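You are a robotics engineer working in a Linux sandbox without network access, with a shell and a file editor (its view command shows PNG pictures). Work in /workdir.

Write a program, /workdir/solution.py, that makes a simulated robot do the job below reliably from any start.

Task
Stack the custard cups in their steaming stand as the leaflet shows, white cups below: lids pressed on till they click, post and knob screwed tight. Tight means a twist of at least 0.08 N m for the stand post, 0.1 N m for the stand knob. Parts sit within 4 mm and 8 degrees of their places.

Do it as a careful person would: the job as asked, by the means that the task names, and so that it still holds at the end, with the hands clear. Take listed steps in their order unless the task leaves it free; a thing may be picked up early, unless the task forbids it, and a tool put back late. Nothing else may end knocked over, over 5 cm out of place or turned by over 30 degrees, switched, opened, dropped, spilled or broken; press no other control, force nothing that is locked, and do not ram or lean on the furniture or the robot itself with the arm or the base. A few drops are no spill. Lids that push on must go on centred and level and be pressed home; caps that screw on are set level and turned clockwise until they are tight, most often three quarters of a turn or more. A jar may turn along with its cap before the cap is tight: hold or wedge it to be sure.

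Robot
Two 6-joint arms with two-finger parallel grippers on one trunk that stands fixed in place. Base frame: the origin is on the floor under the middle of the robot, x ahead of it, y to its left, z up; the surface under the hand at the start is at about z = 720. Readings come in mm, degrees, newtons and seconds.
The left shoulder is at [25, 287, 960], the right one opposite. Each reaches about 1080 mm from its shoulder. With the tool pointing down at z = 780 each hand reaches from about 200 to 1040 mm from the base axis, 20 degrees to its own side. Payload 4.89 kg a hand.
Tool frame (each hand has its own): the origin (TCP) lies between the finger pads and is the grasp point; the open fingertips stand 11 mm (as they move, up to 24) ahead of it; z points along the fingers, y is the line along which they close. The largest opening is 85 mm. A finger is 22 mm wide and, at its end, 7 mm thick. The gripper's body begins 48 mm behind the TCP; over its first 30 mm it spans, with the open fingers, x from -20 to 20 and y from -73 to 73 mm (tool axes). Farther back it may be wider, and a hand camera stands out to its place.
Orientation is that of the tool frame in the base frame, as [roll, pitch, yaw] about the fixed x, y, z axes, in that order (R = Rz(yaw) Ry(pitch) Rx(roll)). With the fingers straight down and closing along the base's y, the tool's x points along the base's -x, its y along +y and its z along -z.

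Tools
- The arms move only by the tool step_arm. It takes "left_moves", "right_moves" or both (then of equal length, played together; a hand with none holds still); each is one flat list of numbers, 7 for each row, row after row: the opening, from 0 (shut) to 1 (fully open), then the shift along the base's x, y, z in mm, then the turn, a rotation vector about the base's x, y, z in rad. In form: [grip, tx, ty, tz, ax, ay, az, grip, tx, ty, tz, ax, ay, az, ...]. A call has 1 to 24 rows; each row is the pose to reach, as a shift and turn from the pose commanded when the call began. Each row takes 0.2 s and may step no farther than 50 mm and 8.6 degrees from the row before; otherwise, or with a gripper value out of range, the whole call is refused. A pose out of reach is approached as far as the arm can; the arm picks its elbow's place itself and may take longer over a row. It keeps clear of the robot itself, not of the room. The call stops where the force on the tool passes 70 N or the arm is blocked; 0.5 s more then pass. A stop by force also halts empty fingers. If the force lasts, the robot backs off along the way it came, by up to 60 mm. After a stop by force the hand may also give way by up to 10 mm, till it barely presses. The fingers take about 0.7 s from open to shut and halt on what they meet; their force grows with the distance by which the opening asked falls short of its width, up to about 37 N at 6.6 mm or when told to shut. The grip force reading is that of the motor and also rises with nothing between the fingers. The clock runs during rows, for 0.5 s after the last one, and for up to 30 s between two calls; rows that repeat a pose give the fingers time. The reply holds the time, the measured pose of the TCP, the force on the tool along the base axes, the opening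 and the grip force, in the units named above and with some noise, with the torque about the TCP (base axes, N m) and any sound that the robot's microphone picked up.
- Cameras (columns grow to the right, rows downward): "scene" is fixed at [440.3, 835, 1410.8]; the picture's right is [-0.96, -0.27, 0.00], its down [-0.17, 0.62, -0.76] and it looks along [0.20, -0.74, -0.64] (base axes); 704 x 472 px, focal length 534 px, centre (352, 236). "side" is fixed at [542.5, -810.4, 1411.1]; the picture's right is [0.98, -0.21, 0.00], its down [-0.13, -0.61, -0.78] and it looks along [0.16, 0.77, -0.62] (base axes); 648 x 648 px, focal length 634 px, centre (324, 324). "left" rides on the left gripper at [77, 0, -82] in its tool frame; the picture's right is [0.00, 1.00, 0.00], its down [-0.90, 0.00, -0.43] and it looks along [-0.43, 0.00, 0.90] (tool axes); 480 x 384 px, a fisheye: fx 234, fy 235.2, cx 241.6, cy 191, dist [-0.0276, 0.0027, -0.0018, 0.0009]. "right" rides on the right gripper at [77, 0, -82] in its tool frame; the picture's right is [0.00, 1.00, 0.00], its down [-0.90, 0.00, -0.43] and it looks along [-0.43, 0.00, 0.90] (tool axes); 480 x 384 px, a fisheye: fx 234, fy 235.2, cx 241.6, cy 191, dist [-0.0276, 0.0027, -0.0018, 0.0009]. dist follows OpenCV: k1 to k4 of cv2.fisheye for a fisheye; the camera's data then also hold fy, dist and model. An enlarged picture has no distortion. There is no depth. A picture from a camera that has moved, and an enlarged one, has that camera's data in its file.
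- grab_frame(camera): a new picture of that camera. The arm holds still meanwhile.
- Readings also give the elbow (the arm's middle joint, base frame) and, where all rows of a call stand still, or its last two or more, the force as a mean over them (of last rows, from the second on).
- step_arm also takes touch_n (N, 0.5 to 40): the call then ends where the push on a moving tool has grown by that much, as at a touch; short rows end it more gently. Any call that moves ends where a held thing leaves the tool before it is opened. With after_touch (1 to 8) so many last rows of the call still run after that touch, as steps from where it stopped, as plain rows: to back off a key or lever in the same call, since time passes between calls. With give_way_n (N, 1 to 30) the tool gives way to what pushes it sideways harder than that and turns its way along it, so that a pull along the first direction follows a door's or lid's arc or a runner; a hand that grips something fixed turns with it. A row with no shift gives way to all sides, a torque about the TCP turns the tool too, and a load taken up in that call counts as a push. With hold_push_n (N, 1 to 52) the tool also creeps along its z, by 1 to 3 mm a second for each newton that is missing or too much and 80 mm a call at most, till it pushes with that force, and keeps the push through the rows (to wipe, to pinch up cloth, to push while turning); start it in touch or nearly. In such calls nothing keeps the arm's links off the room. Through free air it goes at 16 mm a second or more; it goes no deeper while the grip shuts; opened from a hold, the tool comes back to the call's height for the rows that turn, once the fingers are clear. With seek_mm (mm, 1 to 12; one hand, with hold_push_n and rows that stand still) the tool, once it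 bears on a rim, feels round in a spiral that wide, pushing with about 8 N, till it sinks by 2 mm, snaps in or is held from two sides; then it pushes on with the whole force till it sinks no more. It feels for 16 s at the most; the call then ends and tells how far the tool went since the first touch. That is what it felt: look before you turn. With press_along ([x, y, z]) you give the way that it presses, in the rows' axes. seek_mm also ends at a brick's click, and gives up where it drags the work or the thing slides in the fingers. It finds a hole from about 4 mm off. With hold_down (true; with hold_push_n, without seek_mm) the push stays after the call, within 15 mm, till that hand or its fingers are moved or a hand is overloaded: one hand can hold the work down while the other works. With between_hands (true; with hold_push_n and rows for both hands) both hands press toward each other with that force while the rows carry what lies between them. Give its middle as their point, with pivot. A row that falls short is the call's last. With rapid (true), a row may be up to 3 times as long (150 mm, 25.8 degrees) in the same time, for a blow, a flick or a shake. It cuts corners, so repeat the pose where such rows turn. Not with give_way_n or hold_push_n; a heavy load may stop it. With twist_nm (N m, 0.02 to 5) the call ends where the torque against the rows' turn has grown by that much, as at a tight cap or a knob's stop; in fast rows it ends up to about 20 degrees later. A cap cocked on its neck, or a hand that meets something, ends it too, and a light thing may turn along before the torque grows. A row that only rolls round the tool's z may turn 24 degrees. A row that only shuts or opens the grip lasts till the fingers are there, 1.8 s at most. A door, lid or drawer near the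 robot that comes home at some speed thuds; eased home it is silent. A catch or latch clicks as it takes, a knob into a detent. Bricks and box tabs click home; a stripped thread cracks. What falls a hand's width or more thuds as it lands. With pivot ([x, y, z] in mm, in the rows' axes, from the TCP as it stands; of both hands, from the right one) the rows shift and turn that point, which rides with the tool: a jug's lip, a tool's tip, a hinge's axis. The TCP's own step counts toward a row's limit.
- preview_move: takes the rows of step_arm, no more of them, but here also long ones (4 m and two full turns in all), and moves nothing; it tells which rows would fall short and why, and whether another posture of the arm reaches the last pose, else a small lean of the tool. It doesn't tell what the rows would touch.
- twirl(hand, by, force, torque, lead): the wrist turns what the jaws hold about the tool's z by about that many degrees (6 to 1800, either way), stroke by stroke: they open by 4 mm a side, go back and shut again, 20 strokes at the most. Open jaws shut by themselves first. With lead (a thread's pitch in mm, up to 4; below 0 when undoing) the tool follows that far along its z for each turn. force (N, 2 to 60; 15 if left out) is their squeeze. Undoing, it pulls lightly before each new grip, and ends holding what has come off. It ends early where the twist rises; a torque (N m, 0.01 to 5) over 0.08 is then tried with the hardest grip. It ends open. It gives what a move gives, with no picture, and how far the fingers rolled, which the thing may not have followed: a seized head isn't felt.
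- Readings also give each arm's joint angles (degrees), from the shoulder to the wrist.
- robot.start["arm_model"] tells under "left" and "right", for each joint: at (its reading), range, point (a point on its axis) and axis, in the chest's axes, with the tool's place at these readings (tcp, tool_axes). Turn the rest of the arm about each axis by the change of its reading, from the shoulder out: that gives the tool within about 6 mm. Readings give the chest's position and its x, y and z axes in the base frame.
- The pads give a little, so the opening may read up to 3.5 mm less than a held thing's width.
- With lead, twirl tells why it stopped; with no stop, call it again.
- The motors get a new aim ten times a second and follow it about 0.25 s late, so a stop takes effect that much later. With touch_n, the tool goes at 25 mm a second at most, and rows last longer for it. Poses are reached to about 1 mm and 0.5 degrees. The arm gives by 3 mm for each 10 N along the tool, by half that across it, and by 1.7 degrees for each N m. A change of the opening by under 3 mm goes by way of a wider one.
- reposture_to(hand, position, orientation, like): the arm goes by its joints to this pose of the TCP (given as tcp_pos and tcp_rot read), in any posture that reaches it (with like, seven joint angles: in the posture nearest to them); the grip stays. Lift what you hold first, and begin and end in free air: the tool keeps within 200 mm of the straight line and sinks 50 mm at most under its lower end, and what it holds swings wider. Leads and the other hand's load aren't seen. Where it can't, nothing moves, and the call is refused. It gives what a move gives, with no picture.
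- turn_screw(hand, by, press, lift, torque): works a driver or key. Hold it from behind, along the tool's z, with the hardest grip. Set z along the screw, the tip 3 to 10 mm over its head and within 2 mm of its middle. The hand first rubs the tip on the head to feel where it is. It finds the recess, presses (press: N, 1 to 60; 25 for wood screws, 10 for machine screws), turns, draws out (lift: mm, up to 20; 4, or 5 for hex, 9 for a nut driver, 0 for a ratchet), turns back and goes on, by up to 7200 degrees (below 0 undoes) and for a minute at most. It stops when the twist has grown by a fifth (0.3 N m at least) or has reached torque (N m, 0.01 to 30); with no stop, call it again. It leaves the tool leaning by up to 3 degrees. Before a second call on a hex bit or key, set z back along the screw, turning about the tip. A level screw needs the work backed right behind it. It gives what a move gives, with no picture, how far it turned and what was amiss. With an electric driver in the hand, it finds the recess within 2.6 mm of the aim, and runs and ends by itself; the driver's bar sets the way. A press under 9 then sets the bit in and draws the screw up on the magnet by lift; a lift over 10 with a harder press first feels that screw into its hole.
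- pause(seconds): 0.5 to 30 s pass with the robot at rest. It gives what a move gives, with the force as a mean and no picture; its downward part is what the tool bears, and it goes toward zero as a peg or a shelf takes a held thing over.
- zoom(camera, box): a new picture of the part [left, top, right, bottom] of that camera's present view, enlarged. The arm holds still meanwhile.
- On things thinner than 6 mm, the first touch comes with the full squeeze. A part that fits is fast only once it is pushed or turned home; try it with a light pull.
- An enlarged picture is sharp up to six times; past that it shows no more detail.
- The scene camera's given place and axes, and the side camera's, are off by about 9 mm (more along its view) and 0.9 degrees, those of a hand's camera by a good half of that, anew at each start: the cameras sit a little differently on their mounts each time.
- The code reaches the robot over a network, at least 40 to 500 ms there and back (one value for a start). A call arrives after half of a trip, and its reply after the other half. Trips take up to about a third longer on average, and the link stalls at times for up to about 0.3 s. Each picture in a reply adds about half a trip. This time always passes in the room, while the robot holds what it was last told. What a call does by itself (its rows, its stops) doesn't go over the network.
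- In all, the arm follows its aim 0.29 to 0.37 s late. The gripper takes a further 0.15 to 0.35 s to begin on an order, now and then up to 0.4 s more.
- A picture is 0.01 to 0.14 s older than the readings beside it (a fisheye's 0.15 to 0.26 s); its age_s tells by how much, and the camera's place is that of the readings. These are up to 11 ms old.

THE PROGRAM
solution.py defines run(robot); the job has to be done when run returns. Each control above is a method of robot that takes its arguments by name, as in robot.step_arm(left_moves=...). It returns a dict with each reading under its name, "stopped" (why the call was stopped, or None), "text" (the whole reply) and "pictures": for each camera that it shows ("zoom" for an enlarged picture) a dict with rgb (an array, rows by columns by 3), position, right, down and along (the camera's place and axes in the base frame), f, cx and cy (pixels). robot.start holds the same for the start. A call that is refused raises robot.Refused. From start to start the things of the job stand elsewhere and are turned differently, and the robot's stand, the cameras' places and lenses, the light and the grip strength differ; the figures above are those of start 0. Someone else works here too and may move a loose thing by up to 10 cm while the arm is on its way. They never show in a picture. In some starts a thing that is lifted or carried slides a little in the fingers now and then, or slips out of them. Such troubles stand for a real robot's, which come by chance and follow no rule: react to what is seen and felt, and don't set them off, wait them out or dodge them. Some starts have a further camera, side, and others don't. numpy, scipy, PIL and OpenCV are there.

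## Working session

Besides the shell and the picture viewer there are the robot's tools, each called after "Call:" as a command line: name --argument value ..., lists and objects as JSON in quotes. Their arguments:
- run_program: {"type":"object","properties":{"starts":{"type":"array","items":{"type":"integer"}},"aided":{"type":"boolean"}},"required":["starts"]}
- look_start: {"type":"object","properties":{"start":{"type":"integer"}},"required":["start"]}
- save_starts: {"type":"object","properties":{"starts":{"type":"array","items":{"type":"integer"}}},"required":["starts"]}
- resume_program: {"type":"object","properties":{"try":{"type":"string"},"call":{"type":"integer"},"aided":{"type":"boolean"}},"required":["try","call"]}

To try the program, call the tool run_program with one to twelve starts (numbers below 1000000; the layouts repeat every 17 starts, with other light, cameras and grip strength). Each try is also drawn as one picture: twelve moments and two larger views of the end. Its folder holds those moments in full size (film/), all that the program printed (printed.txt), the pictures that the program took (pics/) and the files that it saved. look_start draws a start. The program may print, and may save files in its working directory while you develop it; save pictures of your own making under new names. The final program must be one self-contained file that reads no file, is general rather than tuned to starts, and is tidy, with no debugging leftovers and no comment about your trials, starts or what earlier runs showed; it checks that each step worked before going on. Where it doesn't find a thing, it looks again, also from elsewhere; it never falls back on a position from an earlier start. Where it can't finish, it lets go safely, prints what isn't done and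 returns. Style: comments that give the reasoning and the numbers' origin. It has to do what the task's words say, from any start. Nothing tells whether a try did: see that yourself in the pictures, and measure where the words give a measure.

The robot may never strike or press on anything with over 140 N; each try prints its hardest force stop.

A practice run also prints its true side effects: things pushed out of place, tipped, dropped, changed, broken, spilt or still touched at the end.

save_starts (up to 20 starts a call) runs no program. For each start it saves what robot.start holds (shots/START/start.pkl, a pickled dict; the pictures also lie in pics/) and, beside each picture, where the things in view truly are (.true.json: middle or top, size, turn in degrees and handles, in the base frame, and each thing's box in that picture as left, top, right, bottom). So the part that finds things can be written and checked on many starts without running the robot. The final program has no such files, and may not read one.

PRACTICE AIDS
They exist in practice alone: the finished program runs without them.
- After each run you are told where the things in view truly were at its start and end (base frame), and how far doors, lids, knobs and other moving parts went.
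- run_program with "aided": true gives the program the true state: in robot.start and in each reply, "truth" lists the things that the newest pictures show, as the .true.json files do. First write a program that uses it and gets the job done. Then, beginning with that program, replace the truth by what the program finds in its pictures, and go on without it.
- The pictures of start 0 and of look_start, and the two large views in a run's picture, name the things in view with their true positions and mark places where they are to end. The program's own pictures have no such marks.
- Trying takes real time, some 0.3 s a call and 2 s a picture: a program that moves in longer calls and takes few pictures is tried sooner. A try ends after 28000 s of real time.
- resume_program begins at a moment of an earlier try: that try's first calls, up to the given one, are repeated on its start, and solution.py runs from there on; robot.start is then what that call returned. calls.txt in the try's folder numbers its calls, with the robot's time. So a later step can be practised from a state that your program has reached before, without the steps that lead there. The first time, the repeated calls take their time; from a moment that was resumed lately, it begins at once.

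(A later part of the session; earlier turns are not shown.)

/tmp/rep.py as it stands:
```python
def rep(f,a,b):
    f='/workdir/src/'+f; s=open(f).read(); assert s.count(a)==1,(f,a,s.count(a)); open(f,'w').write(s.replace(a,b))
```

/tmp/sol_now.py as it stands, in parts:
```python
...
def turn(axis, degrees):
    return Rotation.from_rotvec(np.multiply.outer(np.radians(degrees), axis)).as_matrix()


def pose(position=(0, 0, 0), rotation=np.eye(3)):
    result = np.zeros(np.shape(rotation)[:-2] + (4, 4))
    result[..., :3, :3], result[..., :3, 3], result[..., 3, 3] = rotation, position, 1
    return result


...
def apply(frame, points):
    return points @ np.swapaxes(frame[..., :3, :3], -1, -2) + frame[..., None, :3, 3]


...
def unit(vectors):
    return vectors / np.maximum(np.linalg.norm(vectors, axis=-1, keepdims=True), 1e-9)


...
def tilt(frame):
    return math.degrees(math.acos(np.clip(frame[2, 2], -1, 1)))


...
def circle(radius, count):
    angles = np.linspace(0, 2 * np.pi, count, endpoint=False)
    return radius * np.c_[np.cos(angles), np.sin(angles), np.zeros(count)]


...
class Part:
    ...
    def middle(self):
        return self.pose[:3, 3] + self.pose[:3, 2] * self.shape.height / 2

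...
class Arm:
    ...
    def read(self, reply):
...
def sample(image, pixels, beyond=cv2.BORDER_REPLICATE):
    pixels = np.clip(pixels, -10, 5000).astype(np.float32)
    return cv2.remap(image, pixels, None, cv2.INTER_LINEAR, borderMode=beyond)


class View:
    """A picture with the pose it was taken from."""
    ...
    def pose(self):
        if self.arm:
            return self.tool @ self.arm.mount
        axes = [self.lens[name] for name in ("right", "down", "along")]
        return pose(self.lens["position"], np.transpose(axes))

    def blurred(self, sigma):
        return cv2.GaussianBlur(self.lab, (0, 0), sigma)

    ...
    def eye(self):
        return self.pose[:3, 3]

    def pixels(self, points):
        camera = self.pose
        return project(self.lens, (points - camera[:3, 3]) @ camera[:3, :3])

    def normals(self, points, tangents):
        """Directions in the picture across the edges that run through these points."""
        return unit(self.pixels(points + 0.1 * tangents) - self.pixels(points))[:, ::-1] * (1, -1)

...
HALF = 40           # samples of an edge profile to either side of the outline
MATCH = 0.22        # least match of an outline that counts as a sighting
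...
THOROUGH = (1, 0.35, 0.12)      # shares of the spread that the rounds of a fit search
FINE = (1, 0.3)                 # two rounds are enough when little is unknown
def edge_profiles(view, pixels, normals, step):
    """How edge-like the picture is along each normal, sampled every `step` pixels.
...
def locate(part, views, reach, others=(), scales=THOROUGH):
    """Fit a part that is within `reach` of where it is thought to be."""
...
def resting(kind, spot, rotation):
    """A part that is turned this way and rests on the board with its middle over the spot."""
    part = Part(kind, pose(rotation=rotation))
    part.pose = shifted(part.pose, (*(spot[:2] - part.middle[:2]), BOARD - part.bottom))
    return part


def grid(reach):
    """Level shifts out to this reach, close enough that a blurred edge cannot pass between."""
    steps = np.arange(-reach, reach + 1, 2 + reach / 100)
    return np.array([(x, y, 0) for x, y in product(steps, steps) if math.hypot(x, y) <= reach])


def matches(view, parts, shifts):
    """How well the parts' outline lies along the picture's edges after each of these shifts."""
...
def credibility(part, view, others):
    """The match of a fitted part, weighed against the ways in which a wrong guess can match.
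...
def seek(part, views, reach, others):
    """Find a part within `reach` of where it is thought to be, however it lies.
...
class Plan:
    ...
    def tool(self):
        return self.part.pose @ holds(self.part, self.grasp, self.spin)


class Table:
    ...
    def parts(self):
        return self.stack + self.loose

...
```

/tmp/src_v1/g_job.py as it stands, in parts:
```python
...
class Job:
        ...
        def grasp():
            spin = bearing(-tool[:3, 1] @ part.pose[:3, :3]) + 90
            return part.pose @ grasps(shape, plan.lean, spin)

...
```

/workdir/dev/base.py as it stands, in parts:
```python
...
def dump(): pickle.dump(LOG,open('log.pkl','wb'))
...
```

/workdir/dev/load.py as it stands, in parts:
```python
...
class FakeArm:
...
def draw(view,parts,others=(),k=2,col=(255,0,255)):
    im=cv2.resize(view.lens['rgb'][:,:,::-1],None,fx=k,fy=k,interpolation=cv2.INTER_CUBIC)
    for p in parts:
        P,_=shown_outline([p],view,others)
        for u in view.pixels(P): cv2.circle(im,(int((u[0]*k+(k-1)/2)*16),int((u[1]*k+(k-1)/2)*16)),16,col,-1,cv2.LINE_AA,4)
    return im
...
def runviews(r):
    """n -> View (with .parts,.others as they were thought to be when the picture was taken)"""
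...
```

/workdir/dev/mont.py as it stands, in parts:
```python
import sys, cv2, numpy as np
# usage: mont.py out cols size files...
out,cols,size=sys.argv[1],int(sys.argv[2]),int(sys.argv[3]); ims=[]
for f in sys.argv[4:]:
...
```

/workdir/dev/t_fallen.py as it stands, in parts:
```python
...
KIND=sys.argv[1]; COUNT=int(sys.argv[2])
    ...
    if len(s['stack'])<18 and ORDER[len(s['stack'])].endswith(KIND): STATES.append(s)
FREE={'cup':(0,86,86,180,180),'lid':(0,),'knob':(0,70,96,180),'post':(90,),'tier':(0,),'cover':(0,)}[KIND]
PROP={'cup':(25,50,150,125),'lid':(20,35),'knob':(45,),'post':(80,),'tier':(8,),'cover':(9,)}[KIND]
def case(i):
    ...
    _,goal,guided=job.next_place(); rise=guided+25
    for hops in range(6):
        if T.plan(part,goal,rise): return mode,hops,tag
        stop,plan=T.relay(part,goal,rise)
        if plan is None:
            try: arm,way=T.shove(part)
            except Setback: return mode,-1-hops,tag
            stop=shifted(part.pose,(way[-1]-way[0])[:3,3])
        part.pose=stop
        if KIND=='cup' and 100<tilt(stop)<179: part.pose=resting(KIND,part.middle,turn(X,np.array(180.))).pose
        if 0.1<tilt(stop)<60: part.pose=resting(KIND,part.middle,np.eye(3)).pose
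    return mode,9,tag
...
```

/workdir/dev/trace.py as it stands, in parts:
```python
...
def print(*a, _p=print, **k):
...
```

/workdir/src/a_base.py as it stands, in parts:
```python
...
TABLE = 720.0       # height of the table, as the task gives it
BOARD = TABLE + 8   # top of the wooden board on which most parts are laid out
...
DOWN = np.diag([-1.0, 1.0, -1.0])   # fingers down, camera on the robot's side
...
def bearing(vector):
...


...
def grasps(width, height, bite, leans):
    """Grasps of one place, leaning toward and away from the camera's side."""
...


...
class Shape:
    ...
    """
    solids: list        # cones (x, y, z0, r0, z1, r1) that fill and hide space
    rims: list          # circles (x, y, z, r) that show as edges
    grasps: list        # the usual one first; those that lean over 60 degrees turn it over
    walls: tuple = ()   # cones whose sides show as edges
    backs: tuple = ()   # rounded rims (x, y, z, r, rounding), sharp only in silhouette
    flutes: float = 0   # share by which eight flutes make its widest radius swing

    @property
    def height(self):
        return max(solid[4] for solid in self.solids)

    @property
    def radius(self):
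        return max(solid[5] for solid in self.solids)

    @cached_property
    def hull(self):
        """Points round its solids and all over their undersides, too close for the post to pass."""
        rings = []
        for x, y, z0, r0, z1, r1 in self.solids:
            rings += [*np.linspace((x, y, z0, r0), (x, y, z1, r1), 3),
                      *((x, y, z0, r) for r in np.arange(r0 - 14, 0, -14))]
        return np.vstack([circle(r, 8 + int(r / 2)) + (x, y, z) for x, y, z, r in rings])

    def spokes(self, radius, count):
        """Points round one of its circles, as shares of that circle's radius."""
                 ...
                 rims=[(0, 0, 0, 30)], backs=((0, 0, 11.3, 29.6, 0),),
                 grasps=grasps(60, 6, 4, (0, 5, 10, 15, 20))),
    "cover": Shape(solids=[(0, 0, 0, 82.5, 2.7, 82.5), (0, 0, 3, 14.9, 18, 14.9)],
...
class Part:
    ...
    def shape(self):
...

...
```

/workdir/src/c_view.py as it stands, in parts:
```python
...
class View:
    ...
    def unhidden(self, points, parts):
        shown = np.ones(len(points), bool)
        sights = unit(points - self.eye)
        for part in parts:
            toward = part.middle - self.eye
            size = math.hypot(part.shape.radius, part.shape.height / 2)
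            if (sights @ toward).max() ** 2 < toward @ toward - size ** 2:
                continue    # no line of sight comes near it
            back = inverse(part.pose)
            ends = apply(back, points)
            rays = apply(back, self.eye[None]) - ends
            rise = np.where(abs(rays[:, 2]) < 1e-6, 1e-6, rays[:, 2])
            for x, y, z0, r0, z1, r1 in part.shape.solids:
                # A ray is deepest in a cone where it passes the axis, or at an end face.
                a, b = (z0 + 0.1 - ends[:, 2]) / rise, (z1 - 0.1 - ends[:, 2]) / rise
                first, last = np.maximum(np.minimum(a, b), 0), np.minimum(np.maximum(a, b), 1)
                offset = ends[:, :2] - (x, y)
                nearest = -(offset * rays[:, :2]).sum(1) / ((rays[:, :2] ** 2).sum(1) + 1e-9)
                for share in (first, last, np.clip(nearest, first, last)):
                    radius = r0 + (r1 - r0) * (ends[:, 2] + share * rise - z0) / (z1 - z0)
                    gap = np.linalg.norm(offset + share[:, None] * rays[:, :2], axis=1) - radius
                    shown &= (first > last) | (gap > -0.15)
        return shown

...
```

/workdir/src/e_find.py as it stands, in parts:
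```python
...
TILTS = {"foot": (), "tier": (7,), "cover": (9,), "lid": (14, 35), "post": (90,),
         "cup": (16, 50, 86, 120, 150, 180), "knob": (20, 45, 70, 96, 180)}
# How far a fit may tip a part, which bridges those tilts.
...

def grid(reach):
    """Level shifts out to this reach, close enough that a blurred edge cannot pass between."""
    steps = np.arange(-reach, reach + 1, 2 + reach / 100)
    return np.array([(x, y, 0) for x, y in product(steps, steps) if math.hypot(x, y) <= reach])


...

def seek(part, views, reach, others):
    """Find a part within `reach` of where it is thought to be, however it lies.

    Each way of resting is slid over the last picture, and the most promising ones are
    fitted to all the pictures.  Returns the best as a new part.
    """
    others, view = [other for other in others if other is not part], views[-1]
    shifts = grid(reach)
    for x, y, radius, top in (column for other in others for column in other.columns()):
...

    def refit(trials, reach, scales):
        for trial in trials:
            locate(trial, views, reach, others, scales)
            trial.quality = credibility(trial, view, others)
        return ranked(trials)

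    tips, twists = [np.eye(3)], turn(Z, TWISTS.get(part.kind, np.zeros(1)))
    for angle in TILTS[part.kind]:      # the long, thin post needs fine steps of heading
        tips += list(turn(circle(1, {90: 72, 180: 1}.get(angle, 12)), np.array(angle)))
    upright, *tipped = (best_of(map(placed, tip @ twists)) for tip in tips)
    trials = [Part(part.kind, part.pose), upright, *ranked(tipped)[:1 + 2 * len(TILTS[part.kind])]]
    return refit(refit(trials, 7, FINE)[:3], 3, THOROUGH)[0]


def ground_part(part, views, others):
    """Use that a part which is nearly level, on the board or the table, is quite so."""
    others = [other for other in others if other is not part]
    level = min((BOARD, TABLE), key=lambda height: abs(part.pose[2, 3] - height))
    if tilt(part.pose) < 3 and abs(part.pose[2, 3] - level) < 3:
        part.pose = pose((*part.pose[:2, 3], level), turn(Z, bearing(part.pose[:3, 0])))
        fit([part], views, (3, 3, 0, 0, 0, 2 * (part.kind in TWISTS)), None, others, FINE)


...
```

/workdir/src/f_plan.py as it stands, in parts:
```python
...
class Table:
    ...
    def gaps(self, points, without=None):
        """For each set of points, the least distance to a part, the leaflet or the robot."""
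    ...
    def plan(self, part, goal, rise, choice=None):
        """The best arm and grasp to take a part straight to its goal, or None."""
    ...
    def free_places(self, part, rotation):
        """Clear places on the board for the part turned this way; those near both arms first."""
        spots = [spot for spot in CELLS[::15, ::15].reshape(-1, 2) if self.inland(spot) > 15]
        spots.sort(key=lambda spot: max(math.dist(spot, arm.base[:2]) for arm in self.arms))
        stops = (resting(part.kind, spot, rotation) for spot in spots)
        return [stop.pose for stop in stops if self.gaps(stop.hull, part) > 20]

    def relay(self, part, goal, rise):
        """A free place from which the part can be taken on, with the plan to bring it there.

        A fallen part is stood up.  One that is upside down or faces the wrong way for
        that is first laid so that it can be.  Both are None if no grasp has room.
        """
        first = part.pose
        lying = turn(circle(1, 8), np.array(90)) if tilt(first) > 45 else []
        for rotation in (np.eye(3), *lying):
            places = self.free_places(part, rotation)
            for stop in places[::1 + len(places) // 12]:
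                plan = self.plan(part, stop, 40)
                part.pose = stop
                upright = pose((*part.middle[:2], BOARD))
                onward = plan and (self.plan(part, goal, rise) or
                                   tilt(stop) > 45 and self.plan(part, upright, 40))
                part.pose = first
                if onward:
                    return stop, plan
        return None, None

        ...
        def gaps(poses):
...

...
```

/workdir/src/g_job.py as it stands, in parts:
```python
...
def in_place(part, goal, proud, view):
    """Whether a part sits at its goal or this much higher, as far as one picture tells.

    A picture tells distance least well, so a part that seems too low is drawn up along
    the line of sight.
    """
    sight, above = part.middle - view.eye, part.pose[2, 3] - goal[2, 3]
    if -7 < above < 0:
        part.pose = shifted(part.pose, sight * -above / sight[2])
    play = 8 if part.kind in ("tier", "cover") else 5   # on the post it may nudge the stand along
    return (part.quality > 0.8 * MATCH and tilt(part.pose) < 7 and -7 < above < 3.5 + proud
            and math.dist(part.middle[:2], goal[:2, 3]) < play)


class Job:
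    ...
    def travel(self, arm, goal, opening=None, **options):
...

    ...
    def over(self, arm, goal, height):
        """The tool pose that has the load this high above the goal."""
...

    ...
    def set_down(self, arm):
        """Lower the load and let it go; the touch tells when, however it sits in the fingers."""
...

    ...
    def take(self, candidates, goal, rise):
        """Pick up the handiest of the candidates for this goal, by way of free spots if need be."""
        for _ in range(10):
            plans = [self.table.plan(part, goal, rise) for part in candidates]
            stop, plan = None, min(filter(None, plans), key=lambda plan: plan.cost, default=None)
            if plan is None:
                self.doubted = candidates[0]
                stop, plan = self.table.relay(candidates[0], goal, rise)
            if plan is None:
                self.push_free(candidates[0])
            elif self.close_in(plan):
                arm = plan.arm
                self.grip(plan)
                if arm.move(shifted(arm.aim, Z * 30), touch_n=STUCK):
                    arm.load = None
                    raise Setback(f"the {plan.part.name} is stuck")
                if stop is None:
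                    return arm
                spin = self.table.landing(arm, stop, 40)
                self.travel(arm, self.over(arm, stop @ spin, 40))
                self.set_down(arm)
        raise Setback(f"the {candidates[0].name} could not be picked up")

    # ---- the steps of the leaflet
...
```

```bash
cd /workdir && f(){ awk -v a=$2 -v b=$3 '$1>=a && $1<=b' runs/026_start$1/trace.txt | grep -v "      fit\|step_arm\|q0\.0\|q0\.1[0-6]\|> lower\|recover\|free_hand\|stack_next\|> take\|sight_" | cut -c1-150; }; echo 144; f 144 111 315; echo 142; awk '$1>=93 && $1<=98' runs/026_start142/trace.txt | grep -v step_arm | cut -c1-150
```

```text
144
 111  362.9 INJECT 3 96 70 white cup@[772.  116.1 800.7]t0.0y-0.1q0.36
 113  366.9 !! Setback with 3 parts stacked: the white cup slipped out of the fingers
 115  370.6 > hunt white cup@[771.9 116.2 800.8]t0.0y-0.1q0.36
 117  373.0       seek 1 60 cup@[747.2 173.  724.1]t8.4y1.8q0.24 d [-27.2  58.4 -76.9]
 119  377.2       seek 1 60 cup@[841.4  89.9 793.6]t154.2y179.9q0.20 d [-4.7  3.6  6.5]
 132  411.9       seek 1 60 cup@[745.4 175.9 765.2]t159.3y119.1q0.32 d [ 4.3 13.9 -2.5]
 137  426.9       seek 1 60 cup@[ 954.1 -135.3  766.7]t114.9y-179.9q0.22 d [45.5 36.9  9.5]
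 144  447.3       seek 1 60 cup@[746.5 175.8 768. ]t178.7y-0.0q0.33 d [ 0.  -0.3 -1. ]
 144  447.3 > push_free white cup@[746.5 175.8 768. ]t178.7y-0.0q0.33
 148  464.6 > close_in plan(right,white cup@[689.9 232.3 768. ]t178.7y-0.0q0.33,-150,140,9.3)
 153  484.1       seek 1 20 cup@[691.2 223.5 770.8]t178.7y-0.0q0.28 d [ 1.9 -8.4  2.7]
 155  486.4       seek 2 4 cup@[691.7 223.8 769.9]t178.1y-0.0q0.22 d [ 0.9  0.4 -0.8]
 156  490.7 < close_in True
 156  490.7 > grip plan(right,white cup@[691.7 223.8 769.9]t178.1y-0.0q0.33,-150,140,9.3)
 160  501.9 > set_down right
 163  508.3 > close_in plan(right,white cup@[ 589.1 -230.2  754.6]t90.0y-0.1q0.33,45,290,14.1)
 166  516.3       seek 1 20 cup@[ 594.2 -229.4  749.5]t83.3y1.3q0.33 d [ 5.6  1.  -2.7]
 168  518.5       seek 2 4 cup@[ 594.2 -229.4  750.7]t84.9y2.1q0.31 d [ 0.2 -0.1  0.6]
 169  522.9 < close_in True
 169  522.9 > grip plan(right,white cup@[ 594.2 -229.4  750.7]t84.9y2.1q0.33,45,250,14.1)
 173  534.0 > set_down right
 176  540.4 > close_in plan(left,white cup@[ 588.4 -250.9  729.3]t0.2y89.8q0.33,-5,230,1.3)
 180  554.5       seek 1 20 cup@[ 587.1 -250.5  727.6]t0.6y89.8q0.35 d [-1.1  0.4 -1.6]
 182  557.4       seek 2 4 cup@[ 587.  -250.5  727.9]t0.3y89.8q0.37 d [-0.1 -0.1 -0.1]
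 183  560.9 < close_in True
 183  560.9 > grip plan(left,white cup@[ 587.1 -250.5  728. ]t0.0y89.8q0.35,-5,230,1.3)
 185  565.3 < take left
 189  572.8 > seat left [853.9  85.2 748.1] 9
 191  576.6 < lower -0.51
 191  576.6 < seat True
 193  580.2 > check left white cup@[854.3  84.4 747.6]t0.1y149.3q0.38 [853.9  85.2 748.1] 0
 194  580.2 > close_in plan(right,white cup@[678.7 125.7 728. ]t0.0y0.0q0.34,10,30,2.7)
 199  595.9       seek 1 20 cup@[677.9 126.2 728.2]t0.2y-0.0q0.39 d [-0.8  0.4  0.2]
 201  598.8       seek 2 4 cup@[677.9 126.2 728.3]t0.3y-0.0q0.38 d [-0.2 -0.   0.3]
 202  602.3 < close_in True
 202  602.3 > grip plan(right,white cup@[677.9 126.2 728. ]t0.0y-0.0q0.38,10,30,2.7)
 204  606.8 < take right
 205  609.5 INJECT 4 104 110 white cup@[737.6  92.9 838.2]t0.1y-0.0q0.38
 207  613.5 !! Setback with 4 parts stacked: the white cup slipped out of the fingers
 209  617.4 > hunt white cup@[737.6  93.  838.1]t0.1y-0.0q0.38
 213  629.6       seek 1 60 cup@[729.2  98.7 748.4]t82.9y50.5q0.36 d [ -26.5   15.  -107.7]
 213  629.6 > close_in plan(right,white cup@[729.2  98.7 748.4]t82.9y50.5q0.36,-45,320,10.4)
 217  644.6       seek 1 20 cup@[729.7  98.9 751.5]t84.6y53.2q0.37 d [0.4 0.3 2.5]
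 219  646.9       seek 2 4 cup@[729.2  98.9 752.2]t84.9y53.6q0.34 d [-0.5  0.   0.6]
 220  651.4 < close_in True
 220  651.4 > grip plan(right,white cup@[729.2  98.9 752.2]t84.9y53.6q0.36,-45,-40,10.4)
 222  655.6 < take right
 226  662.2 > seat right [852.9  -7.1 748.1] 9
 228  665.9 < lower 0.81
 228  665.9 < seat True
 230  669.5 > check right white cup@[852.3  -6.8 748.9]t0.1y-31.1q0.39 [852.9  -7.1 748.1] 0
 231  669.5 > close_in plan(right,white cup@[673.8 -14.3 728. ]t0.0y0.0q0.34,10,20,2.0)
 233  675.0       seek 1 20 cup@[673.1 -14.1 728.3]t0.2y0.0q0.37 d [-0.9  0.2  0.3]
 235  677.9       seek 2 4 cup@[673.2 -13.8 728.4]t0.4y0.0q0.38 d [-0.   0.2  0.4]
 236  681.4 < close_in True
 236  681.4 > grip plan(right,white cup@[673.2 -13.8 728. ]t0.0y0.0q0.35,10,20,2.0)
 238  685.9 < take right
 239  689.0 INJECT 5 92 40 white cup@[742.2  10.2 769.5]t0.3y-0.0q0.35
 241  693.3 !! Setback with 5 parts stacked: the white cup slipped out of the fingers
 243  696.7 > hunt white cup@[742.1  10.  769.4]t0.4y-0.0q0.35
 248  712.2       seek 1 60 cup@[726.1  20.5 750.2]t83.6y-54.9q0.36 d [-34.5   2.2 -37.4]
 248  712.2 > push_free white cup@[726.1  20.5 750.2]t83.6y-54.9q0.36
 252  728.5 > close_in plan(right,white cup@[694.3  52.3 750.2]t83.6y-54.9q0.36,-45,30,9.8)
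 257  745.2       seek 1 20 cup@[710.1  58.9 751.4]t84.7y4.2q0.41 d [15.1  8.3  0.8]
 257  745.2 < close_in False
 257  745.2 > close_in plan(right,white cup@[710.1  58.9 751.4]t84.7y4.2q0.36,-45,10,10.0)
 259  748.7       seek 1 20 cup@[710.1  58.9 751.3]t84.7y4.2q0.41 d [-0.   0.  -0.1]
 261  751.7       seek 2 4 cup@[709.6  58.8 752.1]t85.0y3.3q0.39 d [-0.5 -0.1  0.7]
 262  756.1 < close_in True
 262  756.1 > grip plan(right,white cup@[709.6  58.8 752.1]t85.0y3.3q0.36,-45,10,10.0)
 264  761.0 < take right
 268  767.4 > seat right [774.1  40.6 748.1] 9
 270  771.1 < lower -1.40
 270  771.1 < seat True
 272  774.8 > check right white cup@[774.1  40.7 746.7]t0.5y129.2q0.42 [774.1  40.6 748.1] 0
 273  774.8 > close_in plan(left,yellow lid@[578.6 102.9 728. ]t0.0y-0.0q0.41,0,330,0.8)
 278  792.5       seek 1 20 lid@[578.6 102.7 727.5]t0.8y-0.0q0.40 d [ 0.  -0.1 -0.5]
 280  795.0       seek 2 4 lid@[578.5 102.9 727.8]t0.2y-0.0q0.41 d [ 0.1  0.  -0.2]
 281  797.9 < close_in True
 281  797.9 > grip plan(left,yellow lid@[578.4 102.9 728. ]t0.0y-0.0q0.42,0,-30,0.8)
 283  802.3 < take left
 284  806.0 INJECT 6 100 90 yellow lid@[729.8  64.5 819.3]t0.1y-0.1q0.42
 286  810.0 !! Setback with 6 parts stacked: the yellow lid slipped out of the fingers
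 288  813.7 > hunt yellow lid@[729.7  64.5 819.4]t0.1y-0.1q0.42
 290  816.5       seek 1 60 lid@[689.   86.5 731.7]t8.7y-0.2q0.43 d [-41.5  22.2 -87.8]
 290  816.5 > push_free yellow lid@[689.   86.5 731.7]t8.7y-0.2q0.43
 295  835.4 > close_in plan(left,yellow lid@[689.  131.5 731.7]t8.7y-0.2q0.43,-5,350,1.3)
 298  843.8       seek 1 20 lid@[693.  124.5 729.3]t13.7y-0.1q0.41 d [ 6.  -7.5 -2.4]
 298  843.8 < close_in False
 298  843.8 > close_in plan(left,yellow lid@[693.  124.5 729.3]t13.7y-0.1q0.43,0,350,1.8)
 300  847.3       seek 1 20 lid@[692.  124.7 729.2]t1.0y-0.1q0.42 d [-2.1  0.5 -0. ]
 302  849.8       seek 2 4 lid@[692.  124.8 729.1]t0.8y-0.1q0.41 d [-0.1  0.1  1.1]
 303  852.9 < close_in True
 303  852.9 > grip plan(left,yellow lid@[692.5 124.7 728. ]t0.0y-0.1q0.38,0,-11,1.8)
 305  857.7 < take left
 308  861.6 > seat left [855.3  83.9 782.1] 8
 311  866.3 < lower 8.75
 312  868.3 < seat False
142
  93  297.4 > check left tier@[527.6 190.2 745.9]t0.5y-60.6q0.23 [527.9 190.9 744.1] 0
  94  297.4       fit 1 1 tier@[526.1 191.3 747.7]t0.7y-179.6q0.23 d [0.3 0.4 0.7]
  94  297.4 !! Setback with 2 parts stacked: the tier does not sit in its place
  94  297.4 > recover
  94  297.4 > free_hand
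  96  300.9 > hunt tier@[527.6 190.2 745.9]t0.5y-60.6q0.23
  98  304.3       seek 1 60 tier@[524.1 191.6 749.5]t2.9y-62.8q0.27 d [-4.5  2.1  3.5]
```

```bash
cd /workdir && a=runs/026_start145; b=runs/026_start142; c=runs/026_start144; python dev/mont.py /tmp/m.png 4 340 $a/v0136.jpg $a/v0170.jpg $a/v0230.jpg $a/v0240.jpg $b/v0242.jpg $b/v0267.jpg $b/v0288.jpg $b/v0344.jpg $c/v0290.jpg $c/v0300.jpg $c/v0302.jpg $c/v0308.jpg
```

```text
(no output)
```

View /tmp/m.png

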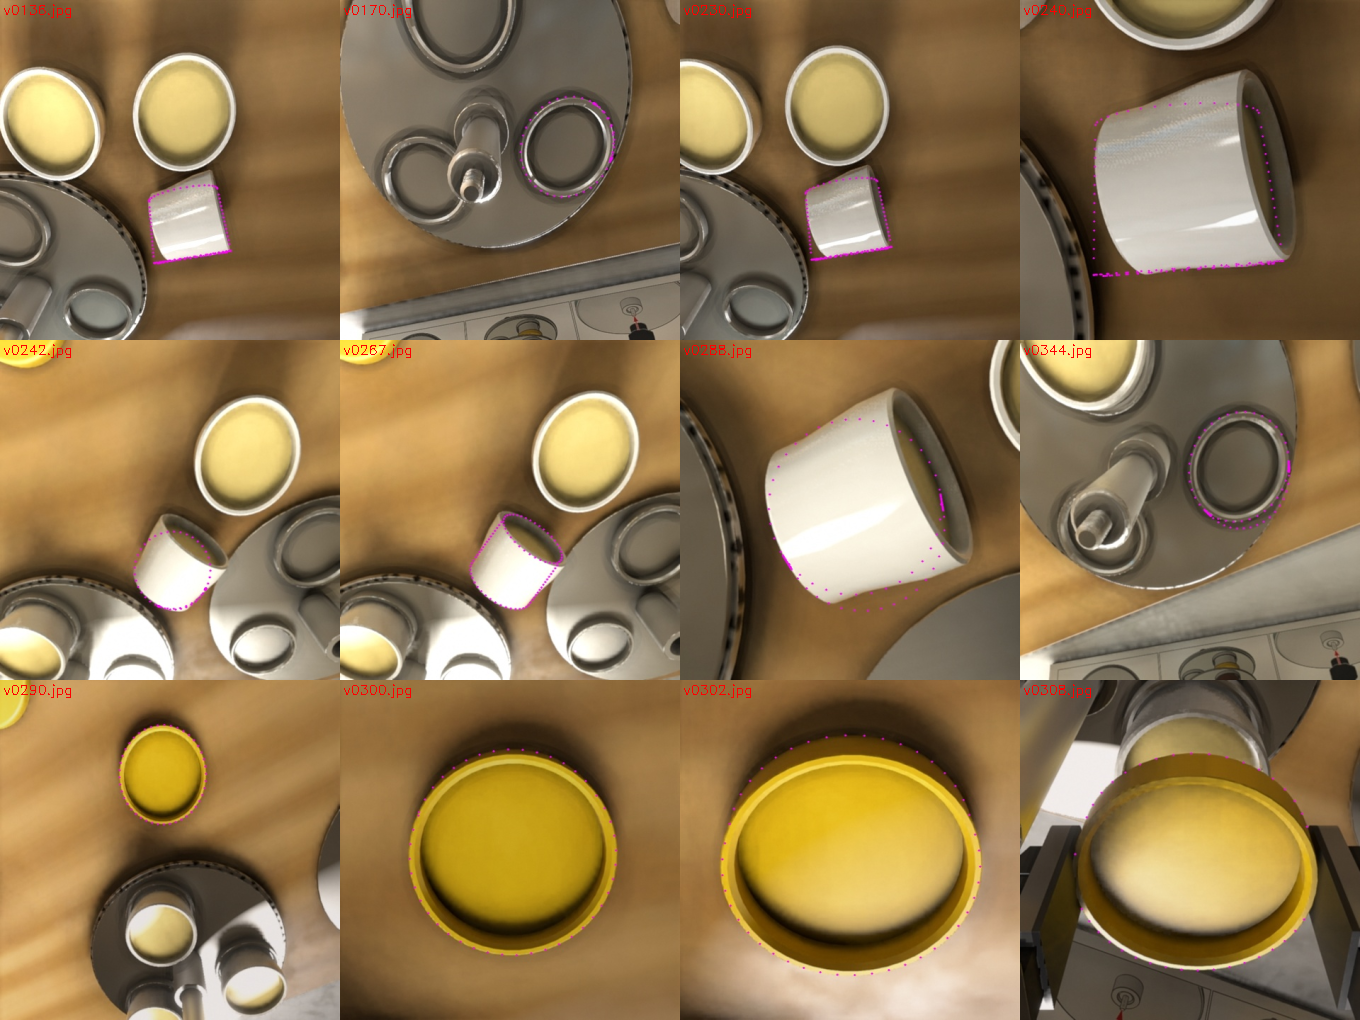

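```bash
cd /workdir && cp -r src /tmp/src_v7 && cat > dev/mk_cups.py <<'EOF'
# views of fallen cups with their true middles; kept in dev/ since run pictures may vanish
exec(open('/workdir/dev/load.py').read())
SPANS={'026_start145':[(118,480,(856,340,753),85)],'026_start142':[(225,1033,(456,304,753),85)],
 '026_start144':[(114,145,(746.5,175.8,749),180),(149,156,(691.7,223.8,749),180),(164,169,None,85),(208,220,None,85),(242,249,None,85),(253,262,None,85)]}
out=[]
for r,spans in SPANS.items():
    V=runviews(r)
    for a,b,mid,t in spans:
        vs=[v for n,v in V.items() if a<=n<=b and v.parts[0].kind=='cup' and v.opening>60]
        if mid is None: mid=seek(vs[-1].parts[0],vs[-1:],60,vs[-1].others).middle
        seen=set()
        for v in vs:
            key=tuple(np.round(v.tool[:3,3]/12))
            if key in seen: continue
            seen.add(key); reach=60 if len(v.parts)==2 else 20
            hit=math.dist(v.parts[0].middle[:2],mid[:2])<reach
            if not hit and (reach==20 or math.dist(v.parts[0].middle[:2],mid[:2])<reach+10): continue
            lens={k:x for k,x in v.lens.items() if k not in('rgb','file')}
            out.append(dict(tag=f'{r[-3:]}:{v.n}',lens=lens,jpg=cv2.imencode('.jpg',v.lens['rgb'],[1,97])[1],tool=v.tool,opening=v.opening,mount=v.arm.mount,lead=v.parts[0].pose,others=[(p.kind,p.pose) for p in v.others],reach=reach,mid=np.array(mid) if hit else None,tilt=t))
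d='/workdir/runs/025_start145'
for ns,mid,t in (((392,404,422,524,569,537,567,573),(838,133,760),150),((291,295,319,300,315,452,463,474),(755,18,749),180)):
  for n in ns:
    s=pickle.load(open(f'{d}/v{n:04d}.pkl','rb')); im=cv2.imread(f'{d}/v{n:04d}.jpg'); i=im.astype(int); m=((np.minimum(i[...,0],i[...,2])-i[...,1])>12).astype(np.uint8)
    im=cv2.inpaint(im,cv2.dilate(m,np.ones((2,2),np.uint8)),2,cv2.INPAINT_NS)
    out.append(dict(tag=f'b145:{n}',lens=s['lens'],jpg=cv2.imencode('.jpg',im[:,:,::-1],[1,97])[1],tool=s['tool'],opening=s['opening'],mount=s['mount'],lead=s['parts'][0][1],others=s['others'],reach=60 if len(s['parts'])==2 else 20,mid=np.array(mid),tilt=t))
pickle.dump(out,open('/workdir/dev/cups.pkl','wb')); print(len(out),sum(o['mid'] is not None for o in out))
EOF
python dev/mk_cups.py; ls -la dev/cups.pkl
cat > dev/t_cups.py <<'EOF'
exec(open('/workdir/dev/load.py').read())
from multiprocessing import Pool
C=pickle.load(open('/workdir/dev/cups.pkl','rb'))
def get(c):
    a=FakeArm('?'); a.pose=c['tool']; a.opening=c['opening']; a.mount=c['mount']
    return View(dict(c['lens'],rgb=cv2.imdecode(c['jpg'],1)),a),Part('cup',c['lead']),[Part(*p) for p in c['others']]
def one(c):
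    v,lead,others=get(c); r=seek(lead,[v],c['reach'],others)
    ok=c['mid'] is not None and math.dist(r.middle[:2],c['mid'][:2])<5 and abs(tilt(r.pose)-c['tilt'])<12
    return c['tag'],c['mid'] is not None,ok,r.quality,tilt(r.pose),r.pose
if __name__=='__main__':
    t0=time.time()
    with Pool(2) as p: R=p.map(one,C)
    pickle.dump(R,open('/tmp/cups_res.pkl','wb'))
    for g in ('145','142','144','b145'):
        G=[r for r in R if r[0].split(':')[0]==g]
        print(g,'right',*sorted(f'{r[3]:.2f}'[2:] for r in G if r[2]))
        print('   wrong',*[f'{r[0].split(":")[1]}t{r[4]:.0f}q{r[3]*100:.0f}' for r in G if r[1] and not r[2]])
        print('   false',*[f'{r[0].split(":")[1]}t{r[4]:.0f}q{r[3]*100:.0f}' for r in sorted(G,key=lambda r:-r[3]) if not r[1]][:6])
    print(round(time.time()-t0),'s')
EOF
python dev/t_cups.py
```

```text
95 52
-rw-r--r-- 1 agent agent 5984729 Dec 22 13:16 dev/cups.pkl
145 right 17
   wrong 121t14q20 136t61q25 140t73q24 142t146q22 164t116q21 166t145q21 226t75q25 228t174q20 244t65q27 285t116q22 344t98q22 379t61q27
   false 170t163q28 174t2q24 172t12q23 208t2q23 232t18q22 185t161q21
142 right 22
   wrong 242t101q23 250t146q21 288t161q15 292t154q21 312t101q21 329t155q23 746t146q21 797t100q21 896t148q22
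   false 504t161q25 912t175q25 583t154q24 914t162q23 282t10q22 722t1q22
144 right 22 25 31 31 31 32 34 35 35 36 38 39 40
   wrong
   false 137t115q21 119t161q17 139t54q8
b145 right 22 23 24 24 25 25 25 26 26 27 28 29 29 30 32
   wrong 300t7q28
   false
73 s
```

```bash
cd /workdir && cat > /tmp/d1.py <<'EOF'
__name__='x'
exec(open('/workdir/dev/t_cups.py').read())
ims=[]
for tag in ('145:136','145:142','145:240','142:242','142:250','142:288','144:213','144:248'):
    cs=[c for c in C if c['tag']==tag]
    if not cs: continue
    c=cs[0]; v,lead,others=get(c); res=[]
    for h in range(0,360,15):
        p=resting('cup',c['mid'],turn(circle(1,24)[h//15],np.array(86.))); m=matches(v,[p],grid(5)).max(); locate(p,[v],4,others); res.append((p.quality,m,credibility(p,v,others),h,p))
    res.sort(key=lambda r:-r[0])
    print(tag,*[f'[fit {r[0]:.2f} coarse {r[1]:.2f} cred {r[2]:.2f} h{r[3]} t{tilt(r[4].pose):.0f} z{r[4].middle[2]:.0f}]' for r in res[:3]])
    p=res[0][4]; im=draw(v,[p],others,1); u=v.pixels(p.hull); lo=np.maximum(u.min(0)-40,0).astype(int); hi=(u.max(0)+40).astype(int)
    cv2.imwrite(f'/tmp/q{tag[:3]}_{tag[4:]}.jpg',im[lo[1]:hi[1],lo[0]:hi[0]]); ims.append(f'/tmp/q{tag[:3]}_{tag[4:]}.jpg')
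os.system('python dev/mont.py /tmp/m.png 4 330 '+' '.join(ims))
EOF
python /tmp/d1.py
```

```text
145:136 [fit 0.37 coarse 0.16 cred 0.31 h210 t84 z752] [fit 0.37 coarse 0.70 cred 0.34 h195 t84 z753] [fit 0.37 coarse 0.32 cred 0.31 h180 t84 z752]
145:142 [fit 0.37 coarse 0.60 cred 0.35 h195 t84 z753] [fit 0.37 coarse 0.18 cred 0.35 h210 t84 z753] [fit 0.35 coarse 0.16 cred 0.23 h165 t90 z751]
145:240 [fit 0.35 coarse 0.54 cred 0.34 h195 t83 z752] [fit 0.33 coarse 0.20 cred 0.32 h210 t84 z753] [fit 0.32 coarse 0.27 cred 0.28 h180 t84 z753]
142:242 [fit 0.37 coarse 0.32 cred 0.35 h210 t83 z753] [fit 0.37 coarse 0.20 cred 0.35 h240 t83 z753] [fit 0.36 coarse 0.55 cred 0.35 h225 t83 z753]
142:250 [fit 0.37 coarse 0.55 cred 0.36 h225 t83 z752] [fit 0.37 coarse 0.18 cred 0.35 h195 t83 z753] [fit 0.37 coarse 0.32 cred 0.35 h210 t84 z753]
142:288 [fit 0.33 coarse 0.21 cred 0.32 h240 t83 z753] [fit 0.33 coarse 0.33 cred 0.32 h210 t83 z753] [fit 0.33 coarse 0.51 cred 0.32 h225 t83 z753]
144:213 [fit 0.37 coarse 0.23 cred 0.34 h225 t83 z752] [fit 0.37 coarse 0.52 cred 0.34 h240 t83 z752] [fit 0.36 coarse 0.28 cred 0.34 h255 t83 z753]
144:248 [fit 0.37 coarse 0.25 cred 0.36 h285 t83 z752] [fit 0.37 coarse 0.01 cred 0.33 h270 t83 z752] [fit 0.37 coarse 0.15 cred 0.35 h315 t83 z752]
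```

View /tmp/m.png

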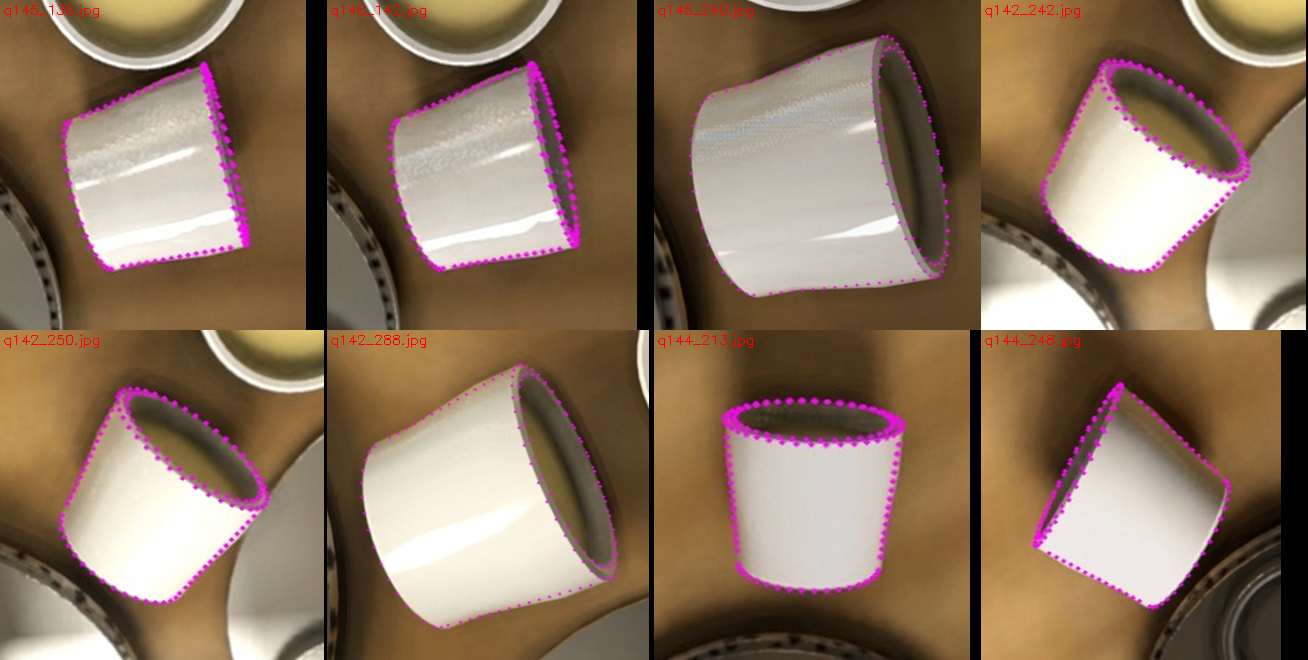

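```bash
cd /workdir && python - <<'EOF'
import sys; sys.path.insert(0,'/tmp')
from rep import rep
rep('e_find.py',"""    for angle in TILTS[part.kind]:      # the long, thin post needs fine steps of heading
        tips += list(turn(circle(1, {90: 72, 180: 1}.get(angle, 12)), np.array(angle)))
""","""    for angle in TILTS[part.kind]:      # from one heading to the next no edge moves over 5 mm
        count = math.ceil(2 * np.pi * part.shape.size * math.sin(math.radians(angle)) / 5)
        tips += list(turn(circle(1, count), np.array(angle)))
""")
rep('e_find.py','"cup": (16, 50, 86, 120, 150, 180)','"cup": (16, 35, 55, 84, 120, 150, 180)')
rep('a_base.py',"""    @cached_property
    def hull(self):
        \"\"\"Points round its solids""","""    @property
    def size(self):
        \"\"\"Radius of a ball round its middle that holds all of it.\"\"\"
        return math.hypot(self.radius, self.height / 2)

    @cached_property
    def hull(self):
        \"\"\"Points round its solids""")
rep('c_view.py',"""            size = math.hypot(part.shape.radius, part.shape.height / 2)
            if (sights @ toward).max() ** 2 < toward @ toward - size ** 2:""","""            if (sights @ toward).max() ** 2 < toward @ toward - part.shape.size ** 2:""")
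EOF
python dev/t_cups.py
```

```text
145 right 33 35 35 36 36 37 38 38 40 42 43 43 43
   wrong
   false 170t159q27 123t162q24 174t2q24 208t2q23 232t18q22 172t163q21
142 right 32 32 33 33 35 35 35 35 35 36
   wrong
   false 282t161q27 912t175q25 230t156q24 647t162q24 914t2q22 504t155q22
144 right 22 25 31 31 32 32 34 34 35 36 38 39 40
   wrong
   false 137t115q17 119t18q16 139t61q11
b145 right 22 25 25 25 25 26 26 27 27 28 29 29 30 32
   wrong 319t159q29 300t7q28
   false
147 s
```

```bash
cd /workdir && cat > dev/mk_lids.py <<'EOF'
# close views of loose lids (upright from earlier runs' overlays; upside down from the probe)
exec(open('/workdir/dev/load.py').read())
import re
out=[]
for d in sorted(glob.glob('/workdir/runs/02[0356]_*')+glob.glob('/workdir/runs/01[89]_*')):
    if not os.path.exists(d+'/trace.txt'): continue
    r=d.split('/')[-1]; k=0
    for l in open(d+'/trace.txt'):
        m=re.match(r'\s*(\d+).*seek 1 (\d+) lid@\[\s*([-\d.]+)\s+([-\d.]+)\s+([-\d.]+)\s*\]t([\d.]+)y[-\d.]+q([\d.]+)',l)
        if not m or float(m[7])<0.28: continue
        n=int(m[1]); flipped=r=='026_start144' and n>286; k+=1
        if not flipped and m[2]=='20' and k%2: continue
        s=pickle.load(open(f'{d}/v{n:04d}.pkl','rb')); im=cv2.imread(f'{d}/v{n:04d}.jpg'); i=im.astype(int); mk=((np.minimum(i[...,0],i[...,2])-i[...,1])>12).astype(np.uint8)
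        im=cv2.inpaint(im,cv2.dilate(mk,np.ones((2,2),np.uint8)),2,cv2.INPAINT_NS)
        out.append(dict(tag=f'{r[:3]}_{r[9:]}:{n}',lens=s['lens'],jpg=cv2.imencode('.jpg',im[:,:,::-1],[1,95])[1],tool=s['tool'],opening=s['opening'],mount=s['mount'],lead=pose([float(m[i]) for i in (3,4,5)]),others=s['others'],reach=int(m[2]),flipped=flipped))
pickle.dump(out,open('/workdir/dev/lids.pkl','wb')); print(len(out),sum(o['flipped'] for o in out))
EOF
python dev/mk_lids.py
cat > /tmp/d2.py <<'EOF'
exec(open('/workdir/dev/load.py').read())
from multiprocessing import Pool
C=pickle.load(open('/workdir/dev/lids.pkl','rb'))
RS=np.arange(18,31,1.0)
def one(c):
    a=FakeArm('?'); a.pose=c['tool']; a.opening=c['opening']; a.mount=c['mount']
    v=View(dict(c['lens'],rgb=cv2.imdecode(c['jpg'],1)),a); p=Part('lid',c['lead']); locate(p,[v],5)
    row=[]
    for r in RS:
        ring=circle(r,48); pts=apply(p.pose,ring+Z*11.3); tan=np.cross(Z,unit(ring))@p.pose[:3,:3].T
        m=edge_profiles(v,v.pixels(pts),v.normals(pts,tan),0.5)[:,HALF-3:HALF+4].max(1); row.append(np.median(m))
    return c['tag'],c['flipped'],np.array(row)
with Pool(2) as p: R=p.map(one,C)
F=np.array([r[2] for r in R if r[1]]); U=np.array([r[2] for r in R if not r[1]])
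print(RS); print('flip min',F.min(0)); print('flip med',np.median(F,0)); print('up med  ',np.median(U,0)); print('up max  ',U.max(0))
EOF
python /tmp/d2.py
```

```text
163 13
[18. 19. 20. 21. 22. 23. 24. 25. 26. 27. 28. 29. 30.]
flip min [0.07 0.08 0.09 0.11 0.12 0.1  0.17 0.16 0.17 0.2  0.25 0.26 0.37]
flip med [0.11 0.11 0.12 0.14 0.15 0.21 0.22 0.22 0.2  0.37 0.35 0.33 0.39]
up med   [0.03 0.03 0.03 0.03 0.03 0.03 0.03 0.03 0.05 0.06 0.21 0.35 0.37]
up max   [0.06 0.07 0.07 0.09 0.1  0.08 0.09 0.19 0.25 0.31 0.38 0.39 0.41]
```

```bash
cd /workdir && python - <<'EOF'
import sys; sys.path.insert(0,'/tmp')
from rep import rep
rep('a_base.py',"grasps=grasps(60, 6, 4, (0, 5, 10, 15, 20))),","grasps=grasps(60, 6, 4, (0, 5, 10, 15, 20)) + grasps(60, 6, 7, (115, 120))),")
rep('a_base.py',"""    @cached_property
    def hull(self):
        \"\"\"Points round its solids""","""    @property
    def flip(self):
        \"\"\"The move, in its own frame, that turns it upside down or back.\"\"\"
        return pose(Z * self.height, DOWN)

    @cached_property
    def hull(self):
        \"\"\"Points round its solids""")
rep('e_find.py',"""def grid(reach):""","""def let_go(part):
    \"\"\"The part as it lies once the fingers have left it: a lid that leans on its rim falls flat.\"\"\"
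    if part.kind != "lid":
        return part
    return resting(part.kind, part.middle - 0.75 * part.shape.radius * part.pose[:3, 2], np.eye(3))


def grid(reach):""")
rep('e_find.py',"""def seek(part, views, reach, others):""","""def hollow(lid, view):
    \"\"\"Whether a lid lies open side up.

    Its inner wall then shows as an edge of about 0.2, where its smooth top gives under 0.1.
    \"\"\"
    ring = circle(24, 48)
    points = apply(lid.pose, ring + Z * lid.shape.height * (tilt(lid.pose) < 90))
    normals = view.normals(points, np.cross(Z, unit(ring)) @ lid.pose[:3, :3].T)
    match = edge_profiles(view, view.pixels(points), normals, 0.5)
    return np.median(match[:, HALF - 3:HALF + 4].max(1)) > 0.13


def seek(part, views, reach, others):""")
rep('e_find.py',"""    return refit(refit(trials, 7, FINE)[:3], 3, THOROUGH)[0]
""","""    best = refit(refit(trials, 7, FINE)[:3], 3, THOROUGH)[0]
    if best.kind == "lid" and hollow(best, view) != (tilt(best.pose) > 90):
        best.pose = best.pose @ best.shape.flip     # its outline is the same either way up
    return best
""")
rep('e_find.py',"""    level = min((BOARD, TABLE), key=lambda height: abs(part.pose[2, 3] - height))
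    if tilt(part.pose) < 3 and abs(part.pose[2, 3] - level) < 3:
        part.pose = pose((*part.pose[:2, 3], level), turn(Z, bearing(part.pose[:3, 0])))
""","""    flip = part.shape.flip if tilt(part.pose) > 90 else pose()
    base = part.pose @ flip
    level = min((BOARD, TABLE), key=lambda height: abs(base[2, 3] - height))
    if tilt(base) < 3 and abs(base[2, 3] - level) < 3:
        part.pose = pose((*base[:2, 3], level), turn(Z, bearing(base[:3, 0]))) @ flip
""")
rep('f_plan.py',"if self.gaps(stop.hull, part) > 20]","if self.gaps(let_go(stop).hull, part) > 20]")
rep('f_plan.py',"""        first = part.pose
        lying = turn(circle(1, 8), np.array(90)) if tilt(first) > 45 else []
""","""        # A lid would roll away on its edge; at under 76 degrees it falls the right way up.
        first, angle = part.pose, np.array(65 if part.kind == "lid" else 90)
        lying = turn(circle(1, 8), angle) if tilt(first) > 45 else []
""")
rep('f_plan.py',"""                part.pose = stop
""","""                part.pose = let_go(Part(part.kind, stop)).pose
""")
rep('g_job.py',"""                self.travel(arm, self.over(arm, stop @ spin, 40))
                self.set_down(arm)
""","""                self.travel(arm, self.over(arm, stop @ spin, 40))
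                self.set_down(arm)
                plan.part.pose = let_go(plan.part).pose
""")
rep('g_job.py',"""    play = 8 if part.kind in ("tier", "cover") else 5   # on the post it may nudge the stand along
    return (part.quality > 0.8 * MATCH and tilt(part.pose) < 7 and -7 < above < 3.5 + proud
            and math.dist(part.middle[:2], goal[:2, 3]) < play)
""","""    # The big plates are seen from farther off, and on the post they may nudge the stand along.
    play = 3 * (part.kind in ("tier", "cover"))
    return (part.quality > 0.8 * MATCH and tilt(part.pose) < 7 and -7 < above < 3.5 + proud + play
            and math.dist(part.middle[:2], goal[:2, 3]) < 5 + play)
""")
s=open('dev/t_fallen.py').read().replace("'lid':(0,),","'lid':(0,180,180),").replace("        part.pose=stop\n","        part.pose=stop if plan is None else let_go(Part(KIND,stop)).pose\n        if plan and KIND=='lid': tag+=f'L{plan.grasp.lean}'\n"); open('dev/t_fallen.py','w').write(s)
s=open('dev/mk_lids.py').read().replace("seek 1 (","seek \\d (").replace("if not flipped and m[2]=='20' and k%2: continue","if not flipped and m[2]!='60' and k%3: continue"); open('dev/mk_lids.py','w').write(s)
EOF
python dev/mk_lids.py; cat > dev/t_lids.py <<'EOF'
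exec(open('/workdir/dev/load.py').read())
from multiprocessing import Pool
C=pickle.load(open('/workdir/dev/lids.pkl','rb'))
def one(c):
    a=FakeArm('?'); a.pose=c['tool']; a.opening=c['opening']; a.mount=c['mount']
    v=View(dict(c['lens'],rgb=cv2.imdecode(c['jpg'],1)),a); lid=seek(Part('lid',c['lead']),[v],6,[Part(*p) for p in c['others']])
    M=[]
    for r in (22,23,24,25):
        ring=circle(r,48); pts=apply(lid.pose,ring+Z*lid.shape.height*(tilt(lid.pose)<90)); n=v.normals(pts,np.cross(Z,unit(ring))@lid.pose[:3,:3].T)
        M.append(edge_profiles(v,v.pixels(pts),n,0.5)[:,HALF-3:HALF+4].max(1))
    L=np.array([sample(v.blurred(1),v.pixels(apply(lid.pose,circle(r,48)+Z*lid.shape.height*(tilt(lid.pose)<90)))[None])[0,:,0] for r in np.arange(17,26)])
    return c['tag'],c['flipped'],c['reach'],tilt(lid.pose),np.median(M[2]),np.median(np.max(M,0)),np.median(np.ptp(L,axis=0)/L.max(0)),np.median(abs(np.diff(L,2,axis=0)).max(0)/L.max(0))
with Pool(2) as p: R=p.map(one,C)
for reach in (60,20,4):
  for f in (1,0):
    A=np.array([r[4:] for r in R if r[1]==f and r[2]==reach])
    if len(A): print(reach,'flipped' if f else 'upright',len(A),'min',A.min(0).round(3).tolist(),'max',A.max(0).round(3).tolist())
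print('wrong',[(r[0],r[2]) for r in R if r[1]!=(r[3]>90)])
EOF
timeout 400 python dev/t_lids.py; timeout 170 python dev/t_fallen.py lid 36
```

```text
196 19
60 flipped 6 min [0.20900000631809235, 0.22699999809265137, 0.27799999713897705, 0.027000000700354576] max [0.23499999940395355, 0.27000001072883606, 0.5479999780654907, 0.052000001072883606]
60 upright 8 min [0.03700000047683716, 0.08100000023841858, 0.008999999612569809, 0.004999999888241291] max [0.07400000095367432, 0.1550000011920929, 0.014000000432133675, 0.007000000216066837]
20 flipped 7 min [0.20600000023841858, 0.24199999868869781, 0.5690000057220459, 0.07900000363588333] max [0.2280000001192093, 0.257999986410141, 0.6579999923706055, 0.10599999874830246]
20 upright 115 min [0.014000000432133675, 0.052000001072883606, 0.003000000026077032, 0.003000000026077032] max [0.06700000166893005, 0.13099999725818634, 0.032999999821186066, 0.013000000268220901]
4 flipped 6 min [0.08100000023841858, 0.17000000178813934, 0.4320000112056732, 0.06800000369548798] max [0.1770000010728836, 0.2409999966621399, 0.7390000224113464, 0.18199999630451202]
4 upright 54 min [0.023000000044703484, 0.05999999865889549, 0.007000000216066837, 0.006000000052154064] max [0.0689999982714653, 0.11999999731779099, 0.050999999046325684, 0.02500000037252903]
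wrong [('026_144:378', 4)]
lid path {0: 5, 1: 5, 2: 1, 9: 1} 30:n15x896b-99t180
lid touch {-2: 1, -1: 1, 0: 3, 2: 3, 3: 2, 4: 2} 1:n14x875b-80t180 19:n15x913b-59t180
lid prop {-1: 1, 0: 11} 14:n14x878b-52t20
s 113
```

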